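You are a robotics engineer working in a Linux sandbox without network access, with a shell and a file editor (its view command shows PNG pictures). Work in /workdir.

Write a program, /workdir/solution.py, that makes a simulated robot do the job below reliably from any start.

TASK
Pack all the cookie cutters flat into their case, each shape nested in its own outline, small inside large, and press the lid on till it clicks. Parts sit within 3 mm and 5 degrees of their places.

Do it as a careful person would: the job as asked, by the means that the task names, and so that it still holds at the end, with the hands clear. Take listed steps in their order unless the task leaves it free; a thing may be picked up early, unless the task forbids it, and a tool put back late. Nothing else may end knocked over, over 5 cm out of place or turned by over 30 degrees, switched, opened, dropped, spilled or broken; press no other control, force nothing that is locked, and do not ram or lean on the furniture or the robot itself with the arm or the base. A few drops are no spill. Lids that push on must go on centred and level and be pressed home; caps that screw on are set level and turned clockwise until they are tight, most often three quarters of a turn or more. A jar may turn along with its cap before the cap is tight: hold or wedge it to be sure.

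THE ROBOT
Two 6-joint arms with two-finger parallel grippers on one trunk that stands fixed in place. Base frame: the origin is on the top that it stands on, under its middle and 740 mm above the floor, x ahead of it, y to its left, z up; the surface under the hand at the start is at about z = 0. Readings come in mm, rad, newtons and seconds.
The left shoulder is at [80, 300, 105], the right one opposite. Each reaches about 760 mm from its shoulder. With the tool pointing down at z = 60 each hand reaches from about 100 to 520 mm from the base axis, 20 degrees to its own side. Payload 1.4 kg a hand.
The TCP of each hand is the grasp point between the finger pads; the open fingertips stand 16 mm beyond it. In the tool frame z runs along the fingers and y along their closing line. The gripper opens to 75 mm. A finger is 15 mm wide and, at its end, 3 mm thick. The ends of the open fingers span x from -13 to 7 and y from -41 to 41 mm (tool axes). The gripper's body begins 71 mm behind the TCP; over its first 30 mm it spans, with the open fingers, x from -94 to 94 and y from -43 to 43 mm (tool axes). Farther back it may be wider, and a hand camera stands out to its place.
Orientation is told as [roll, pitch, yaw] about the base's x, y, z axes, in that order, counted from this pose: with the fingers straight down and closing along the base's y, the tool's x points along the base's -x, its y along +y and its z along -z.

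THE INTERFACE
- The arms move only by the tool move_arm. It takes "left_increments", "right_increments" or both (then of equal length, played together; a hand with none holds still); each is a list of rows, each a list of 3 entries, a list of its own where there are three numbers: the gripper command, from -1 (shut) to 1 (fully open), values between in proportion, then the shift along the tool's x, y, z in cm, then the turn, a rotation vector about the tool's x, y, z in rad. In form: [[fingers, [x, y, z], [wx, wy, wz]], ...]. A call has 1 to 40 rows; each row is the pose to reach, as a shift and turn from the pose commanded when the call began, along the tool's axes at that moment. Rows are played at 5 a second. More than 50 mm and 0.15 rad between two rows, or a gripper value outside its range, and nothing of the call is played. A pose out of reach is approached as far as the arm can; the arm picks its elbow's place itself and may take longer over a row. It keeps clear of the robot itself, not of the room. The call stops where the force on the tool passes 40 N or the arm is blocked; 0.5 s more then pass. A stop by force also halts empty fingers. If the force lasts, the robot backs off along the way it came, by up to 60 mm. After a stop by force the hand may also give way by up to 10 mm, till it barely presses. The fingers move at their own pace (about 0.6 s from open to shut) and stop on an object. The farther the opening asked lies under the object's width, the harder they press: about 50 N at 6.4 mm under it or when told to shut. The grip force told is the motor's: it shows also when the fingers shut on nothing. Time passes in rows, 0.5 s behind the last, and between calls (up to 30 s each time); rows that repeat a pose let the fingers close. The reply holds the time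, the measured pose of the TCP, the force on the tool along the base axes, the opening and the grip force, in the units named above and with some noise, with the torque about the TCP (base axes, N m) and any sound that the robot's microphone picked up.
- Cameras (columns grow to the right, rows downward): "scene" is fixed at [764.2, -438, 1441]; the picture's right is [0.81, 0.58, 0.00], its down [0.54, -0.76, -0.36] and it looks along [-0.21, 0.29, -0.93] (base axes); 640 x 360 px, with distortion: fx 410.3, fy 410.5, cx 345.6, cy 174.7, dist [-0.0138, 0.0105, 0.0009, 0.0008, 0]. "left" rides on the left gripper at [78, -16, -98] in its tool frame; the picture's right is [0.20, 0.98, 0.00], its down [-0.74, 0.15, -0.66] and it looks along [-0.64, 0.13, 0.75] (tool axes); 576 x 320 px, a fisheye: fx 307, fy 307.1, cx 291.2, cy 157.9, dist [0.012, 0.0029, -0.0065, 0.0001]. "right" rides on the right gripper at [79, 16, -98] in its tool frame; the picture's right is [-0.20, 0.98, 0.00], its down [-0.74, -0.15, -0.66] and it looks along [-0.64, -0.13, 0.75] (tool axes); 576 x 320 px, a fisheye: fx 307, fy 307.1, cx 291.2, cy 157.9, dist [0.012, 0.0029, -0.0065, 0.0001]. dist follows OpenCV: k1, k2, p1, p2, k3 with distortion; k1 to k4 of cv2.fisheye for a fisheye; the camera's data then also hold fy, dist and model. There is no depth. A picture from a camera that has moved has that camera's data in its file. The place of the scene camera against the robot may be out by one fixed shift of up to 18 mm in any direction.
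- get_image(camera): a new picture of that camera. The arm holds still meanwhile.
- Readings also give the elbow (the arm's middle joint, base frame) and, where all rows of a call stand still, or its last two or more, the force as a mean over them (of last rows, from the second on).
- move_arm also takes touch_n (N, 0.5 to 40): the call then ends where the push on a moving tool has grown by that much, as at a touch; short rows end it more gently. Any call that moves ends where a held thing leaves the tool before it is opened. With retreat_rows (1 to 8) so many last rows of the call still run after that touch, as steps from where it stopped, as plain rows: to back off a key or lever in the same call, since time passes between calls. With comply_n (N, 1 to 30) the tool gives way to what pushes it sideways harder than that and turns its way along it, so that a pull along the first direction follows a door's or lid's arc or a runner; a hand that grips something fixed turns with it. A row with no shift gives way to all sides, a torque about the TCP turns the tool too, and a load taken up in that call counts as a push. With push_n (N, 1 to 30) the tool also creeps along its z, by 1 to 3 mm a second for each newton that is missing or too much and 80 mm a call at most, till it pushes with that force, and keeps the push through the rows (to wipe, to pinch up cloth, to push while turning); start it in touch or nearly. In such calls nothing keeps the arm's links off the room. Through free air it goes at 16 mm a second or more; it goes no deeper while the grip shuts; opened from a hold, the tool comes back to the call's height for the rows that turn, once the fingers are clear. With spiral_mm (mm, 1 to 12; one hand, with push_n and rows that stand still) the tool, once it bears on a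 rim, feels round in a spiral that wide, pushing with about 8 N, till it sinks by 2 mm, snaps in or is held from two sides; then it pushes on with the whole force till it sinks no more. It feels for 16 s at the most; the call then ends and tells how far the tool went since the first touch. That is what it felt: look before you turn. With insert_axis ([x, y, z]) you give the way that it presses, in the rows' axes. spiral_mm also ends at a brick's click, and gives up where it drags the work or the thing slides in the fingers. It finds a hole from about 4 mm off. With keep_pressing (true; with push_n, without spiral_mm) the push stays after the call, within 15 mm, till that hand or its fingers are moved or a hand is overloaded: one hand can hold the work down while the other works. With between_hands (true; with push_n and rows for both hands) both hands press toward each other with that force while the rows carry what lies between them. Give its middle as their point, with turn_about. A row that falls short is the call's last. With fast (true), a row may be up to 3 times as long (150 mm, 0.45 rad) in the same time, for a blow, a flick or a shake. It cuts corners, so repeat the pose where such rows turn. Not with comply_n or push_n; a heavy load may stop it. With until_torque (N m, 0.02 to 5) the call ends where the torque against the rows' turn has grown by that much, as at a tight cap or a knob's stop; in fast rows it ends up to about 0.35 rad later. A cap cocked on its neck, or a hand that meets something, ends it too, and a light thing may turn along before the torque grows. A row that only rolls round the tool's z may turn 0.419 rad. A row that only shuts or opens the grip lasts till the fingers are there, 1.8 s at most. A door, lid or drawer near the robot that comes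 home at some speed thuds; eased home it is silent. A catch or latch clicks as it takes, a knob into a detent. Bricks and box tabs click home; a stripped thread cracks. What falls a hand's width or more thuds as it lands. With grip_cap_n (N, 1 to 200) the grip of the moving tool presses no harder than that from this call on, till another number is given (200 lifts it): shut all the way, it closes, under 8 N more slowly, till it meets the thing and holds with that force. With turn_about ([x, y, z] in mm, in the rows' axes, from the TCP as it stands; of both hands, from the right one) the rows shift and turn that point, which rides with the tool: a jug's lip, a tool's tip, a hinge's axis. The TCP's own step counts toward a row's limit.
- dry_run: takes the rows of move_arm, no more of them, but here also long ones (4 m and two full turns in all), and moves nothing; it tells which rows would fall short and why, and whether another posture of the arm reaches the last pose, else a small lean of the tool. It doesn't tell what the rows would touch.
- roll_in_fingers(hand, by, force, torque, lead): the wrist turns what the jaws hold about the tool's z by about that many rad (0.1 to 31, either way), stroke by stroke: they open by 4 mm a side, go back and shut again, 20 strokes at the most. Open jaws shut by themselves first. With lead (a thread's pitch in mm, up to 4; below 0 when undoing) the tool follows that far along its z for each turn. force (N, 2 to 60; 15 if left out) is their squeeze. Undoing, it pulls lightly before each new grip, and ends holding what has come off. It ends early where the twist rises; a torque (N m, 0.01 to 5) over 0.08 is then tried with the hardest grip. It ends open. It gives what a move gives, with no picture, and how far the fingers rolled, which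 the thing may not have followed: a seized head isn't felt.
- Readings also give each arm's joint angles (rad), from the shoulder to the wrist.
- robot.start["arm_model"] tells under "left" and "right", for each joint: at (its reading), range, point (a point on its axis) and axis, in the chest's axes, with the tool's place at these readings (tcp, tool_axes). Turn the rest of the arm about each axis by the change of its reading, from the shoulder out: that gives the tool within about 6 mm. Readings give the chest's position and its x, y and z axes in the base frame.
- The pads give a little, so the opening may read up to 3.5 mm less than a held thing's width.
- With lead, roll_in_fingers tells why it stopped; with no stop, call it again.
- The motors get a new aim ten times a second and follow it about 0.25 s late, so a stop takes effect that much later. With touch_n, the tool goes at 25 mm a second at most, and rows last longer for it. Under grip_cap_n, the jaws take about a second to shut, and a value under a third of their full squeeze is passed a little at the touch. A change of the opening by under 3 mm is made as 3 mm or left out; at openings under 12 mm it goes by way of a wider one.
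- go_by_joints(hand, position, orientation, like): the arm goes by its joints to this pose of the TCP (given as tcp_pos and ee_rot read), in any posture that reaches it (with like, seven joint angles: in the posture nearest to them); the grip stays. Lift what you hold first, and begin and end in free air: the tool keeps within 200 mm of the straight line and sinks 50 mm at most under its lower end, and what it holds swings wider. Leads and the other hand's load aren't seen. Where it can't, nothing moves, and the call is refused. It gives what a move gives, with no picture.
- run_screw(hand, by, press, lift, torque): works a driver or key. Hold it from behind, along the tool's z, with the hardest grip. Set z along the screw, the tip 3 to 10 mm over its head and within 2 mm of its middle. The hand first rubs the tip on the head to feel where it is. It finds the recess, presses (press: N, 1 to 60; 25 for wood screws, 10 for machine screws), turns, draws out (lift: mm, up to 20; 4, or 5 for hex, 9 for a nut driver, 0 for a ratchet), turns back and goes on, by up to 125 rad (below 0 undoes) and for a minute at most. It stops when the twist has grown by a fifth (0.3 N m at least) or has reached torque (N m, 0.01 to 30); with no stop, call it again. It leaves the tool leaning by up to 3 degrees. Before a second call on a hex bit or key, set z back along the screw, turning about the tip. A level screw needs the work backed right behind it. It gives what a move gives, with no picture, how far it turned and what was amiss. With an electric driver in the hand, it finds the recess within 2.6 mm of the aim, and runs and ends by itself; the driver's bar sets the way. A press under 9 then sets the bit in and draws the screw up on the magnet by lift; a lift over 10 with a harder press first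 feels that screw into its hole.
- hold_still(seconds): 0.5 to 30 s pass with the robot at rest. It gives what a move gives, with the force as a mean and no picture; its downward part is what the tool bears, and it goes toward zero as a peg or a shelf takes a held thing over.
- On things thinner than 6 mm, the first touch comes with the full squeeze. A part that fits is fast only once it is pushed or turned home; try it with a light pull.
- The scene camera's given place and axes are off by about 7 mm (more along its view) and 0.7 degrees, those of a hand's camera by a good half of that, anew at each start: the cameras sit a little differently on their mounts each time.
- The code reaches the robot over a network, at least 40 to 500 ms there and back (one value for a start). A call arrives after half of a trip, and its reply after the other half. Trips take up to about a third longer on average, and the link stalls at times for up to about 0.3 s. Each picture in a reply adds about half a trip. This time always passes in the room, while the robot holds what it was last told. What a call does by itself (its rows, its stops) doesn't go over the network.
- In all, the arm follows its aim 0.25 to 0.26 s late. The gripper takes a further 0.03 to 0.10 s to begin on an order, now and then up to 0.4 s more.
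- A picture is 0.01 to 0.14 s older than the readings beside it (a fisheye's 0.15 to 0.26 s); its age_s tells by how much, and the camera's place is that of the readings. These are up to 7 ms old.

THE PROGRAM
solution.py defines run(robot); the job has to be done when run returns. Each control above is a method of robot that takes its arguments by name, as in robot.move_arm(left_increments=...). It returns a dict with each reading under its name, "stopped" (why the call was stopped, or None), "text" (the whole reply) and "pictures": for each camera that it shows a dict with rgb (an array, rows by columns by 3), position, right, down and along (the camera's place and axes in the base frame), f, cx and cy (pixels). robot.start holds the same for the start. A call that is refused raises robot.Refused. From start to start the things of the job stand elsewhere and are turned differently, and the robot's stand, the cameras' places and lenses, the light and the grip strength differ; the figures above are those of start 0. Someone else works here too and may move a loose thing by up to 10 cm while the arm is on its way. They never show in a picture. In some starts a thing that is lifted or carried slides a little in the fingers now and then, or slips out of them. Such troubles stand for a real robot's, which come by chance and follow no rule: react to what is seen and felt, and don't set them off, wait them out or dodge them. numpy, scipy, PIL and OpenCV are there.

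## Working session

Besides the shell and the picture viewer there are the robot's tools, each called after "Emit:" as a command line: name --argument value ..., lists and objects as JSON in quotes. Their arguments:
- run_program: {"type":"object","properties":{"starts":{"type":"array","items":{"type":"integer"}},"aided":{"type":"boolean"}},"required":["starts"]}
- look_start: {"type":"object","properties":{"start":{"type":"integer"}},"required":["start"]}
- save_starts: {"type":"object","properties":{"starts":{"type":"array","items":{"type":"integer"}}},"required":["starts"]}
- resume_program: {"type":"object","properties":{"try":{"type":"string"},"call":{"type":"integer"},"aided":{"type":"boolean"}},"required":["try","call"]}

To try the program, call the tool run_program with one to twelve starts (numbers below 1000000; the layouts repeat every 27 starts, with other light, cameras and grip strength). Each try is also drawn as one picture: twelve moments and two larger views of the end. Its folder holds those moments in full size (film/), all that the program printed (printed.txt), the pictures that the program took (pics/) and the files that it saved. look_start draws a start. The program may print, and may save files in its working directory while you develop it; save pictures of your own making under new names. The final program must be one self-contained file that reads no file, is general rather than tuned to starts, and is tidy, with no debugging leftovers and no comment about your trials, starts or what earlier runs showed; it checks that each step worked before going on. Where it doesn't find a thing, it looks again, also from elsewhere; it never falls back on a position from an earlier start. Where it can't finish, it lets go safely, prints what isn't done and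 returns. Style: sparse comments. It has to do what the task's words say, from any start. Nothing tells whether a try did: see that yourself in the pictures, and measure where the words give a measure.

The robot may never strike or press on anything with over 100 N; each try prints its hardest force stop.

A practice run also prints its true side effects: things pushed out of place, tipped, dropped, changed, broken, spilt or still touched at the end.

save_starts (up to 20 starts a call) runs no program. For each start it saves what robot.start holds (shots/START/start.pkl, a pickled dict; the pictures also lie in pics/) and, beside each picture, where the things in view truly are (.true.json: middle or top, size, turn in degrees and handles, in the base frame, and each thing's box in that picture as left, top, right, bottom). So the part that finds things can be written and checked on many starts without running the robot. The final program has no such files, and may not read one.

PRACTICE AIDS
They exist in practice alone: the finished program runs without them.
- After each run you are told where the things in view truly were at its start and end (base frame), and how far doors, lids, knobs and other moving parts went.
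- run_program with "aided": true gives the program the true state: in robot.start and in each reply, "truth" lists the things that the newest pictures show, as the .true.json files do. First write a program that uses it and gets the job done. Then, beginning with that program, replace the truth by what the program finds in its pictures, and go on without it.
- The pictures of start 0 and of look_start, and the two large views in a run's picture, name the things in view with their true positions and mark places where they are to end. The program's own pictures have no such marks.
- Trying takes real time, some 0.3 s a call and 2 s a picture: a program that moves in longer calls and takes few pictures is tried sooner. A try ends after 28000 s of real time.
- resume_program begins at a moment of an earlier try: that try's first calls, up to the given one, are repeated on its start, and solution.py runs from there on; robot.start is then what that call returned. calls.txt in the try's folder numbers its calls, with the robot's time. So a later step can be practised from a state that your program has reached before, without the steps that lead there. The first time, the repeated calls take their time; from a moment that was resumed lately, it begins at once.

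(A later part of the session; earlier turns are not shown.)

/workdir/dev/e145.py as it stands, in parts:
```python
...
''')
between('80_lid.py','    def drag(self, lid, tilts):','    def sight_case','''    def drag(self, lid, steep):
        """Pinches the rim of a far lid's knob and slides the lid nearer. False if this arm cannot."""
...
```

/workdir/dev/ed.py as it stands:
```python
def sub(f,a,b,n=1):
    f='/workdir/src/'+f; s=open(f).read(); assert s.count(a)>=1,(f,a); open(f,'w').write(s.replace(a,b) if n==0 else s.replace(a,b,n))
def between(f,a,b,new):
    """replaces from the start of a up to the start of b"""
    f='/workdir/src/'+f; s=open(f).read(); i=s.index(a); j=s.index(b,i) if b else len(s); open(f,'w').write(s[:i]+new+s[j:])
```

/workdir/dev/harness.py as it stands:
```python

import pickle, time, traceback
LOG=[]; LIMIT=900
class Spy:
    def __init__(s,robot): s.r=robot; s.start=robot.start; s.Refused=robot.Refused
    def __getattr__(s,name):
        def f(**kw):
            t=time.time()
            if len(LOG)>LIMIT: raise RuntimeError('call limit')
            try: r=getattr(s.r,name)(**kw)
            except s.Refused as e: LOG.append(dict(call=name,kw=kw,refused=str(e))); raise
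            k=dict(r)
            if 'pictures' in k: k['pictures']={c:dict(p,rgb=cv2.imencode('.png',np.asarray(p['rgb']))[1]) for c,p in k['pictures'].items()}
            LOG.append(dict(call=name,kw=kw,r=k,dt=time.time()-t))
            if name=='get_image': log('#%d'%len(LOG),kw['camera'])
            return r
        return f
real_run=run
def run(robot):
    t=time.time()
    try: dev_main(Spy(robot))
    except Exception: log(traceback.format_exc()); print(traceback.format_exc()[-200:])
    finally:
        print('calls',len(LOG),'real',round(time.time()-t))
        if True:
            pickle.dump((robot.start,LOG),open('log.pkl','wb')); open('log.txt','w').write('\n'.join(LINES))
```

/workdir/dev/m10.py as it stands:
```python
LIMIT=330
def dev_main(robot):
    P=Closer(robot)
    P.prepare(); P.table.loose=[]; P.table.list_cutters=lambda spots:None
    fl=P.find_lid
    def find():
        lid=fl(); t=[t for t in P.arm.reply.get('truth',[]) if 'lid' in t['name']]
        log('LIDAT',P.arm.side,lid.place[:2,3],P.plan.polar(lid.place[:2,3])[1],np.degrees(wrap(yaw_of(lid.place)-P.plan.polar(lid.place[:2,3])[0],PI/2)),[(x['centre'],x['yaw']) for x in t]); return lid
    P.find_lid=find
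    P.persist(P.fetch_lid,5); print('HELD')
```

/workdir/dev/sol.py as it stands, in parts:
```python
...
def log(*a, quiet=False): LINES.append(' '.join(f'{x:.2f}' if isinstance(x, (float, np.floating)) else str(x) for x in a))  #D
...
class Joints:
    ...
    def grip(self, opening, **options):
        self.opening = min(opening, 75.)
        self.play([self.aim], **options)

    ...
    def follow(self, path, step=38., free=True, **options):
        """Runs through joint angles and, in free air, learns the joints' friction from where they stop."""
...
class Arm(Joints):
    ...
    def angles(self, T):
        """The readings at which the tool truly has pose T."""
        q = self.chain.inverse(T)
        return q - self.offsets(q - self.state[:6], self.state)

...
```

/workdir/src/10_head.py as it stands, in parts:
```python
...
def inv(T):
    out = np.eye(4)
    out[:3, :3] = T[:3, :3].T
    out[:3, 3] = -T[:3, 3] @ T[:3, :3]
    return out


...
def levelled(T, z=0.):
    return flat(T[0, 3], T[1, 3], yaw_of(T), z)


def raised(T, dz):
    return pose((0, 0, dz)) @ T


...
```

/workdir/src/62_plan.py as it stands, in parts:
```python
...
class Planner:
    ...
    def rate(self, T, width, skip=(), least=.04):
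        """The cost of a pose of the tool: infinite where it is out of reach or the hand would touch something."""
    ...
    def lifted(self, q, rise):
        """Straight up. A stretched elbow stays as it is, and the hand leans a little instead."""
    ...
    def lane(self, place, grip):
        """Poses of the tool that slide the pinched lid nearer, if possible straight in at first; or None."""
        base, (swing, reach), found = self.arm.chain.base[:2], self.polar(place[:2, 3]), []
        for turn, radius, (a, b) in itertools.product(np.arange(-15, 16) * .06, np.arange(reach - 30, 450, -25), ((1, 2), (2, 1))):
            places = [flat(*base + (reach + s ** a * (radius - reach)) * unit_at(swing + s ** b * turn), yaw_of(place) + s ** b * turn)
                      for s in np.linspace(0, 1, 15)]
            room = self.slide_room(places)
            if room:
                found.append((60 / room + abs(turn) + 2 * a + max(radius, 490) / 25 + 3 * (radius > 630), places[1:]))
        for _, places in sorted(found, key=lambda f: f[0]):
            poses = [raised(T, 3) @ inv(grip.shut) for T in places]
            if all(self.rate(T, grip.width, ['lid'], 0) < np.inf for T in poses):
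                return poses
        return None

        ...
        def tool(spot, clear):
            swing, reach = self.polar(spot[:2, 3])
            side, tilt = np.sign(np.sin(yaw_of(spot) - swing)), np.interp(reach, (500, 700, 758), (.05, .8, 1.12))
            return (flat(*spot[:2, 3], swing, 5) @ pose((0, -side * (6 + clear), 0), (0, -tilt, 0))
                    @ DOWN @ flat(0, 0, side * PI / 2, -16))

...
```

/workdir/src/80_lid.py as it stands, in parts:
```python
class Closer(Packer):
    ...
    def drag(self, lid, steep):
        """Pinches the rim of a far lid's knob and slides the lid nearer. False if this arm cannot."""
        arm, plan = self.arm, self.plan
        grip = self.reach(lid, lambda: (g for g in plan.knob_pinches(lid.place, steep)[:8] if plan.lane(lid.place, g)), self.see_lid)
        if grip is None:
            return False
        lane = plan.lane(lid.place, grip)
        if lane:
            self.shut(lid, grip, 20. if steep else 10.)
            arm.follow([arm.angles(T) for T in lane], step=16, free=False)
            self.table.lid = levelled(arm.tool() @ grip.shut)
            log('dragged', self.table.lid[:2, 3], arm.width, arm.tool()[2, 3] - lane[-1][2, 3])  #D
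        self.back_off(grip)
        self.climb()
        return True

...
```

```bash
cd /workdir; cat src/50_arm.py src/90_run.py; sed -n 328,374p src/62_plan.py
```

```text
class Joints:
    """Drives an arm by its joint angles, allowing for the friction and the play of its gears."""

    PLAY = np.array([2.6, 0, 0, 0, 0, 0]) / 1000
    GAIN = np.array([.6, .8, 1.1, .45, .4, .6])
    STICK = np.array([[5, 23, 15, 12, 14, 16], [5, 29, 24, 11, 14, 16]]) / 1000
    SCATTER = np.array([2.5, 3., 2.8, 1.2, 1.5, 2.5]) / 1000
    STIFFNESS = np.array([80, 80, 80, 12, 10, 10]) * 1000

    def __init__(self, robot, side):
        self.robot, self.side, self.chain = robot, side, Chain(robot.start, side)
        self.drag = np.array([[4, 14, 9, 9, 8, 8], [4, 17, 17, 9, 8, 8]]) / 1000
        self.stick = self.STICK.copy()
        self.opening, self.q, self.heard = 75., np.zeros(6), ''
        self.read(robot.start)
        self.aim, self.sure = self.motor, False

    def read(self, reply):
        q = np.array(reply[self.side + '_joint angles'])[[0, 1, 3, 4, 5, 6]] - [0, 0, 0, 0, PI / 2, 0]
        if self.side == 'left':
            q *= [-1, 1, 1, 1, -1, -1]
        weight = np.array([10, 10, 10, 1500, 1500, 1500])
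        J = self.chain.jacobian(q) * weight[:, None]
        miss = twist(inv(self.chain.forward(q)) @ read_pose(reply, self.side)) * weight
        self.motor = q + np.linalg.solve(J.T @ J + 2000 ** 2 * np.eye(6), J.T @ miss)
        self.q = np.clip(self.q, self.motor - self.PLAY, self.motor + self.PLAY)
        self.width = reply[self.side + '_finger_gap']
        self.heard += ' '.join(line for line in reply.get('text', '').splitlines() if 'heard' in line)
        self.reply = reply

    def balls(self, q):
        """Centres and radii of balls that enclose the arm."""
        hand = apply(self.chain.forward(q), [[-35, 0, -95], [0, 0, 0], [80, 0, -105]])
        line = np.vstack([self.chain.base * [1, 1, 0], self.chain.base, self.chain.joints(q), hand])
        line = np.c_[line, (35, 40, 42, 40, 45, 60, 40, 30)]
        return (line[:-1] + np.linspace(0, 1, 7)[:, None, None] * np.diff(line, axis=0)).reshape(-1, 4)

    def jump(self, q):
        """Goes to joint angles by the robot's own way. This absolute order makes the commanded pose known."""
        T = self.chain.forward(q)
        angles = Rotation.from_matrix((T @ DOWN)[:3, :3]).as_euler('xyz')
        try:
            self.read(self.robot.go_by_joints(hand=self.side, position=T[:3, 3].tolist(), orientation=angles.tolist(),
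                                              like=list(self.reply[self.side + '_joint angles'])))
        except self.robot.Refused:
            log('ANCHOR refused')  #D
            return
        self.aim, self.sure = (self.motor, False) if self.reply['stopped'] else (q, True)

    def anchor(self):
        self.jump(np.clip(self.motor, self.chain.low + [.03, .03, .05, .03, .03, .03], self.chain.high - .03))
        self.doubt_friction(.01)

    def doubt_friction(self, limit):
        """Forgets what a touch may have added to the learned friction."""
        self.stick = np.clip(self.stick, self.STICK - limit, self.STICK + limit)

    def rows(self, path):
        back, rows, turn = inv(self.chain.forward(self.aim)), [], np.zeros(3)
        for q in path:
            d = twist(back @ self.chain.forward(q))
            turn = min(d[3:], d[3:] - 2 * PI * unit(d[3:]), key=lambda w: norm(w - turn))
            rows.append([self.opening / 37.5 - 1, (d[:3] / 10).tolist(), turn.tolist()])
        return {self.side + '_increments': rows}

    def objection(self, path):
        """What the robot has against a path: None, or 'way', or 'end' if its last pose is at fault."""
        orders = self.in_range(self.orders(path, 38.)[0])
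        text = self.robot.dry_run(**self.rows(orders[::-((len(orders) - 1) // 40 + 1)][::-1]))['text']
        log('dry', text[:200], quiet=True) if 'short' in text else 0  #D
        return None if 'short' not in text else 'end' if 'no clear posture' in text else 'way'

    def in_range(self, path):
        return np.clip(path, self.chain.low + .002, self.chain.high - .002)

    def play(self, path, **options):
        """Plays joint angles as rows and tells whether they ran to their end."""
        for k in range(0, len(path), 24):
            part = self.in_range(path[k:k + 24])
            self.read(self.robot.move_arm(**self.rows(part), **options))
            self.aim = part[-1]
            if self.reply['stopped'] or 'out of reach' in self.reply['text'] or 'short' in self.reply['text']:
                log('STOP', self.reply['text'].split('_elbow')[-1].replace('\n', ' ')[:400])  #D
                self.aim, self.sure = self.motor, False
                return False
        return True

    def grip(self, opening, **options):
        self.opening = min(opening, 75.)
        self.play([self.aim], **options)

    def spaced(self, path, step, careful=True):
        """The path after its first point, cut into rows of at most step mm."""
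        fine = [a + (b - a) * k / 4 for a, b in zip(path, path[1:]) for k in range(4)] + path[-1:]
        poses = [self.chain.forward(q) for q in fine]
        sizes = [max(np.multiply(gap(A, B), (1, 330))) for A, B in zip(poses, poses[1:])]
        # Quick moves of a stretched arm read as a large force.
        sizes = np.maximum(sizes, [np.abs(b - a)[1:3].max() * 300 / max(a[2] - FOREARM_BEND, .15) * careful
                                   for a, b in zip(fine, fine[1:])])
        length = np.r_[0, np.cumsum(sizes) + 1e-6 * np.arange(1, len(fine))]
        marks = np.linspace(0, length[-1], int(length[-1] / step) + 2)[1:]
        return list(np.array([np.interp(marks, length, column) for column in np.array(fine).T]).T)

    def friction(self, table, way, q):
        """How far an order has to lead each joint that goes that way. The shoulder's friction grows with its load."""
        return way * table[(way < 0).astype(int), range(6)] * [1, 1.25 * self.chain.loads(q)[0] + .25, 1, 1, 1, 1]

    def orders(self, path, step):
        """Rows that lead each joint along a path by its friction, with the joints' last ways and changes."""
        link, way, legs = self.q, np.zeros(6), [[self.aim]]
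        for q in path:
            change = q - link
            if (change * way < -.002)[1:3].any():  # a heavy joint has to arrive before it turns back
                legs.append(legs[-1][-1:])
            way = np.where(np.abs(change) > .002, np.sign(change), way)
            link = np.where(np.abs(change) > .002, q, link)
            legs[-1].append(q + self.friction(self.drag, way, q) + way * self.PLAY)
        return [q for leg in legs for q in self.spaced(leg, step) + leg[-1:] * 2], way, change

    def follow(self, path, step=38., free=True, **options):
        """Runs through joint angles and, in free air, learns the joints' friction from where they stop."""
        orders, way, change = self.orders(path, step)
        self.q = self.q - 10 * way
        done = self.play(orders, **options)
        log('follow', (self.q - path[-1]) * 1000, way.astype(int), quiet=True)  #D
        if done and free:
            short = (path[-1] - self.q) * way * (np.abs(change) > .008)
            self.drag[(way < 0).astype(int), range(6)] += np.clip(.3 * short, -.003, .003)
        return done

    def pressed(self, q, force):
        """The order that makes the tool bear down with that force where it rests at q."""
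        return q - force * self.chain.jacobian(q)[:3].T @ self.chain.forward(q)[2, :3] / self.STIFFNESS

    def nudge(self, change, free=True):
        """Shifts joints by small angles with one pulse just past their static friction."""
        before, sign, way, joint = self.motor, np.sign(change), (change < 0).astype(int), np.arange(6)
        turn = np.where(change != 0, self.q + change + sign * self.PLAY - before, 0)
        peak, end = before + self.friction(self.stick, sign, before) + turn / self.GAIN, before + turn
        if not self.play(self.spaced([self.aim, peak], 46., False) + self.spaced([peak, end], 46., False) + [end]):
            raise Trouble('the arm was stopped')
        short = (end - self.motor) * sign * free
        log('nudge', turn * 1000, (self.motor - before) * 1000, self.stick[way, joint] * abs(sign) * 1000, quiet=True)  #D
        self.stick[way, joint] = np.clip(self.stick[way, joint] + np.clip(.6 * short / self.GAIN, -.006, .005), 0, .06)

    def best_nudge(self, J, miss):
        """The joint shifts that best undo a weighted miss, given that each shift scatters."""
        best, least, size = np.zeros(6), dot(miss, miss), dot(J.T, J.T)
        for used in itertools.product((False, True), repeat=6):
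            used = np.array(used)
            if used.any() and not (used[2] and self.q[2] < FOREARM_BEND + .45):  # a stretched elbow jumps
                A, change = J[:, used], np.zeros(6)
                change[used] = np.linalg.solve(A.T @ A + np.diag(.012 * size[used] + 1), A.T @ miss)
                cost = norm(J @ change - miss) ** 2 + dot(size, used * self.SCATTER ** 2 + .012 * change ** 2)
                if cost < least:
                    best, least = change, cost
        return best


FINGER = np.array([[16, -7.1, 5.5, 2.1], [-15.2, -30, 8, 6.2], [-49.8, -47, 8.3, 20.5], [-63.7, -64, 9.7, 24]])


def finger_solids(side, width):
    """A finger as three wedges, in the tool's frame."""
    cuts = np.array([[[x, side * (width / 2 + .8 + y), z] for x in (back, front) for y in (0, thick)]
                     for z, back, front, thick in FINGER])
    return np.concatenate([cuts[:-1], cuts[1:]], axis=1)


class Arm(Joints):
    """An arm that learns from its camera how its true pose differs from the readings.

    The state of the Kalman filter: joint offsets (6), sag under load (3), the
    camera's seat (6), and x, y, yaw of the case (3) and of one other thing (3).
    """

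    SLOT = {'case': slice(15, 18), 'thing': slice(18, 21)}

    def __init__(self, robot, side):
        super().__init__(robot, side)
        self.state = np.r_[np.zeros(6), .018, -.03, .03, np.zeros(12)]
        self.cover = np.diag(np.r_[.002, [.04] * 5, .012, .025, .03, [4.] * 3, [.007] * 3, [1e3] * 6] ** 2)
        self.seat, self.seated = pose((79, 16 if side == 'right' else -16, -98)), False
        self.last_look = self.q

    def offsets(self, q, state):
        return state[:6] + np.r_[0, state[6:9] * (self.chain.loads(q) - [.6, .35, 0]), 0, 0]

    def tool(self, q=None, state=None):
        q, state = self.q if q is None else q, self.state if state is None else state
        return self.chain.forward(q + self.offsets(q, state))

    def mount(self, state=None):
        state = self.state if state is None else state
        return pose(state[9:12], state[12:15]) @ self.seat

    def camera(self):
        return self.tool() @ self.mount()

    def angles(self, T):
        """The readings at which the tool truly has pose T."""
        q = self.chain.inverse(T)
        return q - self.offsets(q - self.state[:6], self.state)

    def margin(self, T):
        """How far the joints stay from their ends at pose T, both truly and as they read."""
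        return min(self.chain.margin(self.angles(T)), (self.chain.inverse(T)[2] - FOREARM_BEND - .1) / 2)

    def loosen(self):
        """Allows for a change of the joints' offsets, as under a new load."""
        self.cover[:6, :6] += np.diag([.002, .008, .008, .012, .008, .008]) ** 2

    def look(self, empty):
        """A picture of the hand's camera, with the gripper marked as blocking it."""
        view = View(self.robot.get_image(camera=self.side)['pictures'][self.side])
        if not self.seated:
            self.seat, self.seated = inv(read_pose(self.reply, self.side)) @ view.told, True
        moved, self.last_look = np.abs(self.q - self.last_look).sum(), self.q
        self.cover[:12, :12] += np.diag([.002] * 6 + [0] * 3 + [.25] * 3) ** 2 * moved
        if empty and self.width > 12:
            for side in (-1, 1):
                self.find_fingertip(view, finger_solids(side, self.width))
        solids = np.vstack([finger_solids(side, self.width) for side in (-1, 1)])
        mask = view.paint(apply(inv(self.mount()), solids))
        mask[PALM_ROW + 3:, 100:480] = 1
        view.blocked = cv2.dilate(mask, np.ones((7, 7), np.uint8)).astype(np.float32)
        view.mount, view.slot = self.mount(), (self.width / 2 + 2) * (self.width > 28)
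        return view

    def correct(self, predict, noise, gate):
        """One iterated Kalman step; predict gives the miss for a state."""
        state = self.state
        for _ in range(3):
            miss = predict(state)
            J = np.array([predict(state + 1e-5 * e) - miss for e in np.eye(len(state))]).T / 1e-5
            S = J @ self.cover @ J.T + noise(J)
            miss = miss + J @ (self.state - state)
            K = np.linalg.solve(S, J @ self.cover).T
            state = self.state - K @ miss
        if miss @ np.linalg.solve(S, miss) > gate ** 2:
            return False
        self.state, self.cover = state, self.cover - K @ S @ K.T
        return True

    def find_fingertip(self, view, solids):
        """Learns the camera's seat, which changes a little with the posture, from where a fingertip shows."""
        def pixel(state):
            return view.pixel(apply(inv(self.mount(state)), solids[0, :4].mean(0)))

        tip = pixel(self.state)
        u, v = (tip - [20, 16]).astype(int)
        shape = view.paint(apply(inv(self.mount()), solids), (u, v), (40, 44), 8).astype(np.float32)
        shape = cv2.GaussianBlur(cv2.resize(shape, (40, 44), interpolation=cv2.INTER_AREA), (0, 0), .7)
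        window = cv2.GaussianBlur(view.rgb[v - 26:v + 70, u - 26:u + 66].max(2), (0, 0), .7)
        edge, slope = np.dstack(np.gradient(-shape)), np.dstack(np.gradient(window))
        slope /= np.sqrt(cv2.dilate(dot(slope, slope), np.ones((5, 5))) + 9)[..., None]
        score = cv2.matchTemplate(slope, edge, cv2.TM_CCORR) * norm(edge).max() / dot(edge, edge).sum()
        _, best, _, at = cv2.minMaxLoc(cv2.resize(score, None, fx=10, fy=10, interpolation=cv2.INTER_CUBIC))
        seen = tip + (np.array(at) + .5) / 10 - 26.5
        took = best > .92 and self.correct(lambda state: pixel(state) - seen, lambda J: np.eye(2) * .7 ** 2, 4)  #D
        log('tip', best, seen - tip, took, self.state[9:12], quiet=True)  #D
        return  #D
        if best > .92:
            self.correct(lambda state: pixel(state) - seen, lambda J: np.eye(2) * .7 ** 2, 4)

    def place_of(self, slot, state=None):
        return flat(*(self.state if state is None else state)[self.SLOT[slot]])

    def learn(self, slot, fit, fresh=False):
        """Takes in the sight of a thing that stands flat on the table, and tells where it is."""
        def miss(state):
            return twist(inv(fit.place) @ inv(self.tool(self.q, state) @ self.mount(state)) @ self.place_of(slot, state))

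        def noise(J):
            play = J[:, :6] * np.array([3, 1, 1, 1.5, 2, 2]) / 1000
            floor = np.array([.3, .3, .6, .006, .006, .004]) ** 2
            return 3 * np.linalg.inv(fit.information) + np.diag(floor) + play @ play.T

        part = self.SLOT[slot]
        self.cover[part, part] += np.diag([1, 1, .02]) ** 2 * (slot == 'thing')
        if fresh or not self.correct(miss, noise, 6):
            T = self.camera() @ fit.place
            self.state[part] = T[0, 3], T[1, 3], yaw_of(T)
            self.cover[part] = self.cover[:, part] = 0
            self.cover[part, part] = np.diag([100., 100., .3]) ** 2
            self.correct(miss, noise, 6)
        return self.place_of(slot)

    def miss(self, point, goal, q=None):
        """How a frame that rides on the tool lies off a goal, along and about the goal's axes."""
        return twist(inv(goal) @ self.tool(q) @ point)

    def turns_for(self, point, goal, shift):
        """The turns of the base, the shoulder and the wrist that shift such a frame along the goal's axes."""
        joints = np.array([BY_BASE, BY_SHOULDER, BY_WRIST])
        J = np.array([self.miss(point, goal, self.q + 1e-5 * e) - self.miss(point, goal) for e in joints]).T / 1e-5
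        return np.linalg.solve(J[:3], shift) @ joints

    def trim(self, point, goal, tolerance, tries=4):
        """Nudges on till the readings have the frame within the tolerance of the goal."""
        for _ in range(tries):
            now = self.miss(point, goal)
            if norm(now / tolerance) < 1:
                break
            J = np.array([self.miss(point, goal, self.q + 1e-5 * e) - now for e in np.eye(6)]).T / 1e-5
            now[2] = np.clip(now[2], -7, 7)
            change = self.best_nudge(J / np.c_[tolerance], -now / tolerance)
            if not change.any():
                break
            self.nudge(change * min(1, .04 / np.abs(change).max()))

    def shoulder_turn(self, T, drop, plumb=False):
        """The change of the joints that lowers pose T by the shoulder. Near the arm's foot the wrist keeps the way plumb."""
        reach = norm(T[:2, 3] - self.chain.base[:2]) - SHOULDER
        if reach < 240 or plumb:
            return self.turns_for(inv(self.tool()) @ T, pose(T[:3, 3]), (0, 0, -drop)) * (BY_SHOULDER + BY_WRIST)
        return BY_SHOULDER * drop / reach

    def swung(self, T, rise):
        return self.tool(self.q - self.shoulder_turn(T, rise)) @ inv(self.tool()) @ T

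    def sink(self, point, goal, plumb=False):
        """Brings a frame to the goal's height by the shoulder, in short steps, unless it is pushed aside."""
        start, way = self.q, self.shoulder_turn(goal, 1., plumb)
        self.doubt_friction(.005)
        for attempt in range(6):
            miss, on_course = self.miss(point, goal), start + way * (self.q - start)[1] / way[1]
            if abs(miss[2]) < 1.2 or miss[2] > 0 and norm((miss - self.miss(point, goal, on_course))[:2]) > 1.5:
                break
            self.nudge(way * min(miss[2], 3. if way[3] else 4.) + (on_course - self.q) * (way != 0), free=attempt == 0)

def run(robot):
    job = Closer(robot)
    try:
        job.persist(job.prepare, 3)
        job.pack()
        job.persist(job.close, 12)
        print('The cutters are packed and the lid has clicked shut.')
    except Trouble as trouble:
        job.let_go_safely()
        left = [f'{SIZES[level]} {shape}' for level in range(4) for shape in job.table.missing(level)]
        print(f'Not done, as {trouble}. Not packed: {", ".join(left) or "none"}.',
              'The lid has clicked.' if job.clicked else 'The lid is not on.')
        rise = self.TRAVEL_HEIGHT - self.lowest(q)
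        return [q] + [self.lifted(q, h) for h in np.linspace(0, rise, int(rise / 12) + 2)[1:]] if rise > 2 else [q]

    def escapes(self, q):
        """Ways up to the travel height: straight, or else after a step away from the robot's own parts."""
        yield self.climb(q)[1:]
        for distance in (8, 16, 30):
            steps = [self.arm.angles(flat(*xy) @ self.arm.tool(q)) for xy in circle(distance, 8)]
            steps.sort(key=self.clearance, reverse=True)
            yield from (self.climb(step) for step in steps[:5] if self.arm.chain.margin(step) > 0)

    def across(self, stops):
        """Joint angles that pass through the stops and stay level between them."""
        for a, b in zip(stops, stops[1:]):
            low = self.lowest(a), self.lowest(b)
            for s in np.linspace(0, 1, int(np.abs(b - a).max() / .1) + 2)[1:]:
                q = a + s * (b - a)
                yield self.lifted(q, low[0] + s * (low[1] - low[0]) - self.lowest(q)) if s < 1 else q

    def routes(self, start, goal):
        """Clear ways up, across and down; those that keep over the table come first."""
        up, down, spare = self.climb(start), self.climb(goal)[::-1], []
        allowed = 10 + max(self.overhang(self.points(self.arm.tool(q), 75)[0]) for q in (start, goal))
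        least = min(0, self.clearance(up[-1]) - 3, self.clearance(down[0]) - 3)
        for between in itertools.chain([[]], self.detours(up[-1], down[0])):
            path, overhang = [], 0
            for q in self.across([up[-1]] + between + [down[0]]):
                X, want = self.points(self.arm.tool(q), 75)
                path.append(q)
                overhang = max(overhang, self.overhang(X))
                if self.arm.chain.margin(q) < 0 or self.clear_of_robot(q, X, want) < least:
                    break
            else:
                if overhang < allowed:
                    yield up[1:] + path + down[1:]
                else:
                    spare.append((overhang, up[1:] + path + down[1:]))
        yield from (path for _, path in sorted(spare, key=lambda way: way[0]))

    def detours(self, a, b):
        """Stops for ways that keep nearer to the arm's foot or farther from it. A lid goes edge first, and tilted."""
        base, rolls, tilts = self.arm.chain.base[:2], (0, 1.5, -1.5), (0,)
        if len(self.load) == len(Lid.outline):
            x, y = (self.load[1] - self.load[0])[:2]
            rolls, tilts = wrap(np.arctan2(y, x), PI / 2) + np.array([0, 1, -1]) * PI / 2, (0, .3, .55)
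        for tilt, z, radius, roll in itertools.product(tilts, (85, 130, 180, 250), (240, 160, 145, 130, 330), rolls):
            stops = [self.arm.angles(hand_pose(*base + radius * unit_at(q[0]), z, q[0], tilt, roll)) for q in (a, b)]
```

```bash
cd /workdir/dev; cat > /tmp/e1.py <<'EOF'
from ed import *
sub('62_plan.py','''        """Poses of the tool that slide the pinched lid nearer, if possible straight in at first; or None."""''',
'''        """Shifts that slide the pinched lid nearer, if possible straight in at first; or None."""''')
sub('62_plan.py','''            poses = [raised(T, 3) @ inv(grip.shut) for T in places]
            if all(self.rate(T, grip.width, ['lid'], 0) < np.inf for T in poses):
                return poses
''','''            if all(self.rate(raised(T, 3) @ inv(grip.shut), grip.width, ['lid'], 0) < np.inf for T in places):
                return [T @ inv(place) for T in places]
''')
sub('80_lid.py','''"""Pinches the rim of a far lid's knob and slides the lid nearer. False if this arm cannot."""''',
'''"""Pinches the rim of a far lid's knob, takes up its weight and slides it nearer. False if this arm cannot."""''')
sub('80_lid.py','''            arm.follow([arm.angles(T) for T in lane], step=16, free=False)
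            self.table.lid = levelled(arm.tool() @ grip.shut)
            log('dragged', self.table.lid[:2, 3], arm.width, arm.tool()[2, 3] - lane[-1][2, 3])  #D
''','''            start, rises = arm.tool(), np.interp(range(len(lane)), (4, len(lane) - 1), (20 if steep else 15, 4))
            if arm.follow([plan.lifted(arm.q, rises[0])], step=8, free=False) and arm.width > 8:
                arm.follow([arm.angles(raised(T, rise) @ start) for T, rise in zip(lane, rises)], step=16, free=False)
                self.table.lid = levelled(arm.tool() @ grip.shut)
            log('dragged', steep, self.table.lid[:2, 3], arm.width, (arm.tool() - start)[2, 3])  #D
''')
EOF
PYTHONPATH=. python3 /tmp/e1.py; cd ..; grep -n "def raised" -A3 src/10_head.py; dev/build.sh dev/harness.py dev/m10.py; python3 -c "import solution"
```

```text
64:def raised(T, dz):
65-    return pose((0, 0, dz)) @ T
66-
67-
```

Emit:
run_program --starts '[357,33,54,0,3,26]' --aided true

```text
start 357: the program ran to its end; ended at 460 s after 310 calls; force stops 0; side effects: none; picture: runs/064_start357/film.png
truly, at the start (base frame, mm): large star cutter middle [73.0, -132.0, 11.0], turned 39.0 degrees; medium star cutter middle [333.0, -105.0, 11.0], turned -92.0 degrees; small star cutter middle [485.0, 115.0, 11.0], turned -56.0 degrees; large heart cutter middle [614.0, -233.0, 11.0], turned -57.0 degrees; medium heart cutter middle [257.0, 14.0, 11.0], turned 72.0 degrees; small heart cutter middle [517.0, -244.0, 11.0], turned 140.0 degrees; large round cutter middle [803.0, -160.0, 11.0], turned 114.0 degrees; medium round cutter middle [422.0, -275.0, 11.0], turned 130.0 degrees; small round cutter middle [741.0, -325.0, 11.0], turned 137.0 degrees; tiny round cutter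 middle [257.0, -59.0, 11.0], turned -163.0 degrees; large square cutter middle [489.0, 215.0, 11.0], turned 108.0 degrees; medium square cutter middle [334.0, -383.0, 11.0], turned -94.0 degrees; small square cutter middle [255.0, 188.0, 11.0], turned 112.0 degrees; cutter case lid middle [793.0, 60.0, 21.0], turned 30.0 degrees; cookie cutter case middle [500.0, -80.0, 18.0], turned 0.0 degrees
truly, at the end (base frame, mm): large star cutter middle [73.0, -132.0, 11.0], turned 39.0 degrees; medium star cutter middle [333.0, -105.0, 11.0], turned -92.0 degrees; small star cutter middle [485.0, 115.0, 11.0], turned -56.0 degrees; large heart cutter middle [614.0, -233.0, 11.0], turned -57.0 degrees; medium heart cutter middle [257.0, 14.0, 11.0], turned 72.0 degrees; small heart cutter middle [517.0, -244.0, 11.0], turned 140.0 degrees; large round cutter middle [803.0, -160.0, 11.0], turned 114.0 degrees; medium round cutter middle [422.0, -275.0, 11.0], turned 130.0 degrees; small round cutter middle [741.0, -325.0, 11.0], turned 137.0 degrees; tiny round cutter middle [257.0, -59.0, 11.0], turned -163.0 degrees; large square cutter middle [489.0, 215.0, 11.0], turned 108.0 degrees; medium square cutter middle [334.0, -383.0, 11.0], turned -94.0 degrees; small square cutter middle [255.0, 188.0, 11.0], turned 112.0 degrees; cutter case lid middle [849.0, 55.0, 21.0], turned 31.0 degrees; cookie cutter case middle [500.0, -80.0, 18.0], turned 0.0 degrees
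Trying again: the lid is out of reach.
Trying again: the lid is out of reach.
Trying again: the lid is out of reach.
Trying again: the lid is out of reach.
in dev_main
    P.persist(P.fetch_lid,5); print('HELD')
    ~~~~~~~~~^^^^^^^^^^^^^^^
  File "solution.py", line 2066, in persist
    raise Trouble(trouble)
<run_path>.Trouble: the lid is out of reach

calls 310 real 428

start 33: the program ran to its end; ended at 603 s after 331 calls; force stops 0; side effects: none; picture: runs/064_start33/film.png
truly, at the start (base frame, mm): large star cutter middle [73.0, -132.0, 11.0], turned 39.0 degrees; medium star cutter middle [333.0, -105.0, 11.0], turned -92.0 degrees; small star cutter middle [485.0, 115.0, 11.0], turned -56.0 degrees; large heart cutter middle [614.0, -233.0, 11.0], turned -57.0 degrees; medium heart cutter middle [257.0, 14.0, 11.0], turned 72.0 degrees; small heart cutter middle [517.0, -244.0, 11.0], turned 140.0 degrees; large round cutter middle [803.0, -160.0, 11.0], turned 114.0 degrees; medium round cutter middle [422.0, -275.0, 11.0], turned 130.0 degrees; small round cutter middle [741.0, -325.0, 11.0], turned 137.0 degrees; tiny round cutter middle [257.0, -59.0, 11.0], turned -163.0 degrees; large square cutter middle [489.0, 215.0, 11.0], turned 108.0 degrees; medium square cutter middle [334.0, -383.0, 11.0], turned -94.0 degrees; small square cutter middle [255.0, 188.0, 11.0], turned 112.0 degrees; cutter case lid middle [793.0, 60.0, 21.0], turned 30.0 degrees; cookie cutter case middle [500.0, -80.0, 18.0], turned 0.0 degrees
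truly, at the end (base frame, mm): large star cutter middle [73.0, -132.0, 11.0], turned 39.0 degrees; medium star cutter middle [333.0, -105.0, 11.0], turned -92.0 degrees; small star cutter middle [485.0, 115.0, 11.0], turned -56.0 degrees; large heart cutter middle [614.0, -233.0, 11.0], turned -57.0 degrees; medium heart cutter middle [257.0, 14.0, 11.0], turned 72.0 degrees; small heart cutter middle [517.0, -244.0, 11.0], turned 140.0 degrees; large round cutter middle [803.0, -160.0, 11.0], turned 114.0 degrees; medium round cutter middle [422.0, -275.0, 11.0], turned 130.0 degrees; small round cutter middle [741.0, -325.0, 11.0], turned 137.0 degrees; tiny round cutter middle [257.0, -59.0, 11.0], turned -163.0 degrees; large square cutter middle [489.0, 215.0, 11.0], turned 108.0 degrees; medium square cutter middle [334.0, -383.0, 11.0], turned -94.0 degrees; small square cutter middle [255.0, 188.0, 11.0], turned 112.0 degrees; cutter case lid middle [827.0, 144.0, 21.0], turned 10.0 degrees; cookie cutter case middle [500.0, -80.0, 18.0], turned 0.0 degrees
Trying again: the fingers missed the lid.
Trying again: the fingers missed the lid.
~~~~~~^^^^^^^^^^^^^^^^^^
  File "solution.py", line 2595, in f
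    if len(LOG)>LIMIT: raise RuntimeError('call limit')
                       ^^^^^^^^^^^^^^^^^^^^^^^^^^^^^^^^
RuntimeError: call limit

calls 331 real 546

start 54: the program ran to its end; ended at 527 s after 191 calls; force stops 0; side effects: none; picture: runs/064_start54/film.png
truly, at the start (base frame, mm): large star cutter middle [208.0, 167.0, 11.0], turned 174.0 degrees; medium star cutter middle [325.0, -356.0, 11.0], turned -27.0 degrees; small star cutter middle [585.0, -144.0, 11.0], turned -52.0 degrees; large heart cutter middle [501.0, -429.0, 11.0], turned -73.0 degrees; medium heart cutter middle [331.0, -25.0, 11.0], turned 37.0 degrees; small heart cutter middle [649.0, -197.0, 11.0], turned -175.0 degrees; large round cutter middle [610.0, -498.0, 11.0], turned -43.0 degrees; medium round cutter middle [231.0, -176.0, 11.0], turned -63.0 degrees; small round cutter middle [622.0, -373.0, 11.0], turned -83.0 degrees; tiny round cutter middle [184.0, -65.0, 11.0], turned -57.0 degrees; large square cutter middle [708.0, -286.0, 11.0], turned -104.0 degrees; medium square cutter middle [106.0, -161.0, 11.0], turned -46.0 degrees; small square cutter middle [299.0, -119.0, 11.0], turned 46.0 degrees; cutter case lid middle [805.0, -118.0, 21.0], turned 120.0 degrees; cookie cutter case middle [438.0, -198.0, 18.0], turned -45.0 degrees
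truly, at the end (base frame, mm): large star cutter middle [208.0, 167.0, 11.0], turned 174.0 degrees; medium star cutter middle [325.0, -356.0, 11.0], turned -27.0 degrees; small star cutter middle [585.0, -144.0, 11.0], turned -52.0 degrees; large heart cutter middle [501.0, -429.0, 11.0], turned -73.0 degrees; medium heart cutter middle [331.0, -25.0, 11.0], turned 37.0 degrees; small heart cutter middle [649.0, -197.0, 11.0], turned -175.0 degrees; large round cutter middle [610.0, -498.0, 11.0], turned -43.0 degrees; medium round cutter middle [231.0, -176.0, 11.0], turned -63.0 degrees; small round cutter middle [622.0, -373.0, 11.0], turned -83.0 degrees; tiny round cutter middle [184.0, -65.0, 11.0], turned -57.0 degrees; large square cutter middle [708.0, -286.0, 11.0], turned -104.0 degrees; medium square cutter middle [106.0, -161.0, 11.0], turned -46.0 degrees; small square cutter middle [299.0, -119.0, 11.0], turned 46.0 degrees; cutter case lid middle [821.0, -116.0, 21.0], turned 119.0 degrees; cookie cutter case middle [438.0, -198.0, 18.0], turned -45.0 degrees
Trying again: the fingers missed the lid.
Trying again: the fingers missed the lid.
Trying again: the fingers missed the lid.
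Trying again: the fingers missed the lid.
dev_main
    P.persist(P.fetch_lid,5); print('HELD')
    ~~~~~~~~~^^^^^^^^^^^^^^^
  File "solution.py", line 2066, in persist
    raise Trouble(trouble)
<run_path>.Trouble: the fingers missed the lid

calls 191 real 423

start 0: the program ran to its end; ended at 205 s after 126 calls; force stops 0; side effects: cc lid is still touched; picture: runs/064_start0/film.png
truly, at the start (base frame, mm): large star cutter middle [208.0, 167.0, 11.0], turned 174.0 degrees; medium star cutter middle [325.0, -356.0, 11.0], turned -27.0 degrees; small star cutter middle [585.0, -144.0, 11.0], turned -52.0 degrees; large heart cutter middle [501.0, -429.0, 11.0], turned -73.0 degrees; medium heart cutter middle [331.0, -25.0, 11.0], turned 37.0 degrees; small heart cutter middle [649.0, -197.0, 11.0], turned -175.0 degrees; large round cutter middle [610.0, -498.0, 11.0], turned -43.0 degrees; medium round cutter middle [231.0, -176.0, 11.0], turned -63.0 degrees; small round cutter middle [622.0, -373.0, 11.0], turned -83.0 degrees; tiny round cutter middle [184.0, -65.0, 11.0], turned -57.0 degrees; large square cutter middle [708.0, -286.0, 11.0], turned -104.0 degrees; medium square cutter middle [106.0, -161.0, 11.0], turned -46.0 degrees; small square cutter middle [299.0, -119.0, 11.0], turned 46.0 degrees; cutter case lid middle [805.0, -118.0, 21.0], turned 120.0 degrees; cookie cutter case middle [438.0, -198.0, 18.0], turned -45.0 degrees
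truly, at the end (base frame, mm): large star cutter middle [214.0, 171.0, 11.0], turned 174.0 degrees; medium star cutter middle [330.0, -341.0, 11.0], turned -33.0 degrees; small star cutter middle [585.0, -144.0, 11.0], turned -52.0 degrees; large heart cutter middle [501.0, -429.0, 11.0], turned -73.0 degrees; medium heart cutter middle [367.0, -18.0, 12.0], turned 38.0 degrees; small heart cutter middle [649.0, -197.0, 11.0], turned -175.0 degrees; large round cutter middle [610.0, -498.0, 11.0], turned -43.0 degrees; medium round cutter middle [231.0, -176.0, 11.0], turned -63.0 degrees; small round cutter middle [622.0, -373.0, 11.0], turned -83.0 degrees; tiny round cutter middle [213.0, -63.0, 11.0], turned -60.0 degrees; large square cutter middle [708.0, -286.0, 11.0], turned -104.0 degrees; medium square cutter middle [106.0, -161.0, 11.0], turned -46.0 degrees; small square cutter middle [305.0, -117.0, 11.0], turned 46.0 degrees; cutter case lid middle [259.0, 19.0, 37.0], turned -121.0 degrees; cookie cutter case middle [438.0, -198.0, 18.0], turned -45.0 degrees
Trying again: the fingers did not get down beside the lid.
Trying again: the lid does not come down on the table.
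Trying again: the lid does not come down on the table.
Trying again: the lid does not come down on the table.
P.persist(P.fetch_lid,5); print('HELD')
    ~~~~~~~~~^^^^^^^^^^^^^^^
  File "solution.py", line 2066, in persist
    raise Trouble(trouble)
<run_path>.Trouble: the lid does not come down on the table

calls 126 real 247

start 3: the program ran to its end; ended at 188 s after 110 calls; force stops 0; side effects: cc lid is still touched; picture: runs/064_start3/film.png
truly, at the start (base frame, mm): large star cutter middle [362.0, 130.0, 11.0], turned 155.0 degrees; medium star cutter middle [127.0, -39.0, 11.0], turned -95.0 degrees; small star cutter middle [327.0, -364.0, 11.0], turned 94.0 degrees; large heart cutter middle [425.0, -616.0, 11.0], turned -151.0 degrees; medium heart cutter middle [245.0, -151.0, 11.0], turned -132.0 degrees; small heart cutter middle [498.0, -462.0, 11.0], turned -113.0 degrees; large round cutter middle [788.0, -521.0, 11.0], turned 0.0 degrees; medium round cutter middle [206.0, -248.0, 11.0], turned -38.0 degrees; small round cutter middle [753.0, -373.0, 11.0], turned -32.0 degrees; tiny round cutter middle [228.0, -63.0, 11.0], turned -61.0 degrees; large square cutter middle [278.0, -294.0, 11.0], turned 119.0 degrees; medium square cutter middle [425.0, 10.0, 11.0], turned -146.0 degrees; small square cutter middle [485.0, -52.0, 11.0], turned -9.0 degrees; cutter case lid middle [807.0, -121.0, 21.0], turned 89.0 degrees; cookie cutter case middle [438.0, -198.0, 18.0], turned -45.0 degrees
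truly, at the end (base frame, mm): large star cutter middle [379.0, 132.0, 11.0], turned 155.0 degrees; medium star cutter middle [127.0, -39.0, 11.0], turned -95.0 degrees; small star cutter middle [335.0, -361.0, 11.0], turned 95.0 degrees; large heart cutter middle [425.0, -616.0, 11.0], turned -151.0 degrees; medium heart cutter middle [245.0, -151.0, 11.0], turned -132.0 degrees; small heart cutter middle [512.0, -465.0, 11.0], turned -113.0 degrees; large round cutter middle [788.0, -521.0, 11.0], turned 0.0 degrees; medium round cutter middle [206.0, -248.0, 11.0], turned -38.0 degrees; small round cutter middle [749.0, -409.0, 11.0], turned -28.0 degrees; tiny round cutter middle [240.0, -64.0, 11.0], turned -61.0 degrees; large square cutter middle [278.0, -294.0, 11.0], turned 119.0 degrees; medium square cutter middle [425.0, 10.0, 11.0], turned -146.0 degrees; small square cutter middle [485.0, -52.0, 11.0], turned -9.0 degrees; cutter case lid middle [360.0, -476.0, 83.0], turned 90.0 degrees; cookie cutter case middle [438.0, -198.0, 18.0], turned -45.0 degrees
Trying again: the lid does not come down on the table.
Trying again: the lid does not come down on the table.
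HELD
calls 110 real 205

start 26: the program ran to its end; ended at 288 s after 148 calls; force stops 0; side effects: cc lid is still touched; picture: runs/064_start26/film.png
truly, at the start (base frame, mm): large star cutter middle [348.0, 142.0, 11.0], turned 92.0 degrees; medium star cutter middle [158.0, 75.0, 11.0], turned 21.0 degrees; small star cutter middle [270.0, 58.0, 11.0], turned -72.0 degrees; large heart cutter middle [250.0, -274.0, 11.0], turned -102.0 degrees; medium heart cutter middle [426.0, 33.0, 11.0], turned -79.0 degrees; small heart cutter middle [444.0, -326.0, 11.0], turned -53.0 degrees; large round cutter middle [556.0, -519.0, 11.0], turned 99.0 degrees; medium round cutter middle [192.0, -182.0, 11.0], turned 169.0 degrees; small round cutter middle [546.0, -220.0, 11.0], turned -104.0 degrees; tiny round cutter middle [304.0, 250.0, 11.0], turned -39.0 degrees; large square cutter middle [472.0, -454.0, 11.0], turned -85.0 degrees; medium square cutter middle [181.0, -72.0, 11.0], turned -140.0 degrees; small square cutter middle [143.0, 189.0, 11.0], turned 92.0 degrees; cutter case lid middle [809.0, -181.0, 21.0], turned 135.0 degrees; cookie cutter case middle [368.0, -127.0, 18.0], turned -45.0 degrees
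truly, at the end (base frame, mm): large star cutter middle [348.0, 142.0, 11.0], turned 92.0 degrees; medium star cutter middle [158.0, 75.0, 11.0], turned 21.0 degrees; small star cutter middle [270.0, 58.0, 11.0], turned -72.0 degrees; large heart cutter middle [250.0, -274.0, 11.0], turned -102.0 degrees; medium heart cutter middle [426.0, 33.0, 11.0], turned -79.0 degrees; small heart cutter middle [444.0, -326.0, 11.0], turned -53.0 degrees; large round cutter middle [556.0, -519.0, 11.0], turned 99.0 degrees; medium round cutter middle [192.0, -182.0, 11.0], turned 169.0 degrees; small round cutter middle [564.0, -221.0, 11.0], turned -109.0 degrees; tiny round cutter middle [304.0, 250.0, 11.0], turned -39.0 degrees; large square cutter middle [507.0, -461.0, 12.0], turned -85.0 degrees; medium square cutter middle [205.0, -98.0, 11.0], turned -129.0 degrees; small square cutter middle [143.0, 189.0, 11.0], turned 92.0 degrees; cutter case lid middle [390.0, -512.0, 34.0], turned -179.0 degrees; cookie cutter case middle [368.0, -127.0, 18.0], turned -45.0 degrees
Trying again: the lid does not come down on the table.
Trying again: the lid does not come down on the table.
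Trying again: the lid does not come down on the table.
Trying again: the lid does not come down on the table.
P.persist(P.fetch_lid,5); print('HELD')
    ~~~~~~~~~^^^^^^^^^^^^^^^
  File "solution.py", line 2066, in persist
    raise Trouble(trouble)
<run_path>.Trouble: the lid does not come down on the table

calls 148 real 312
```

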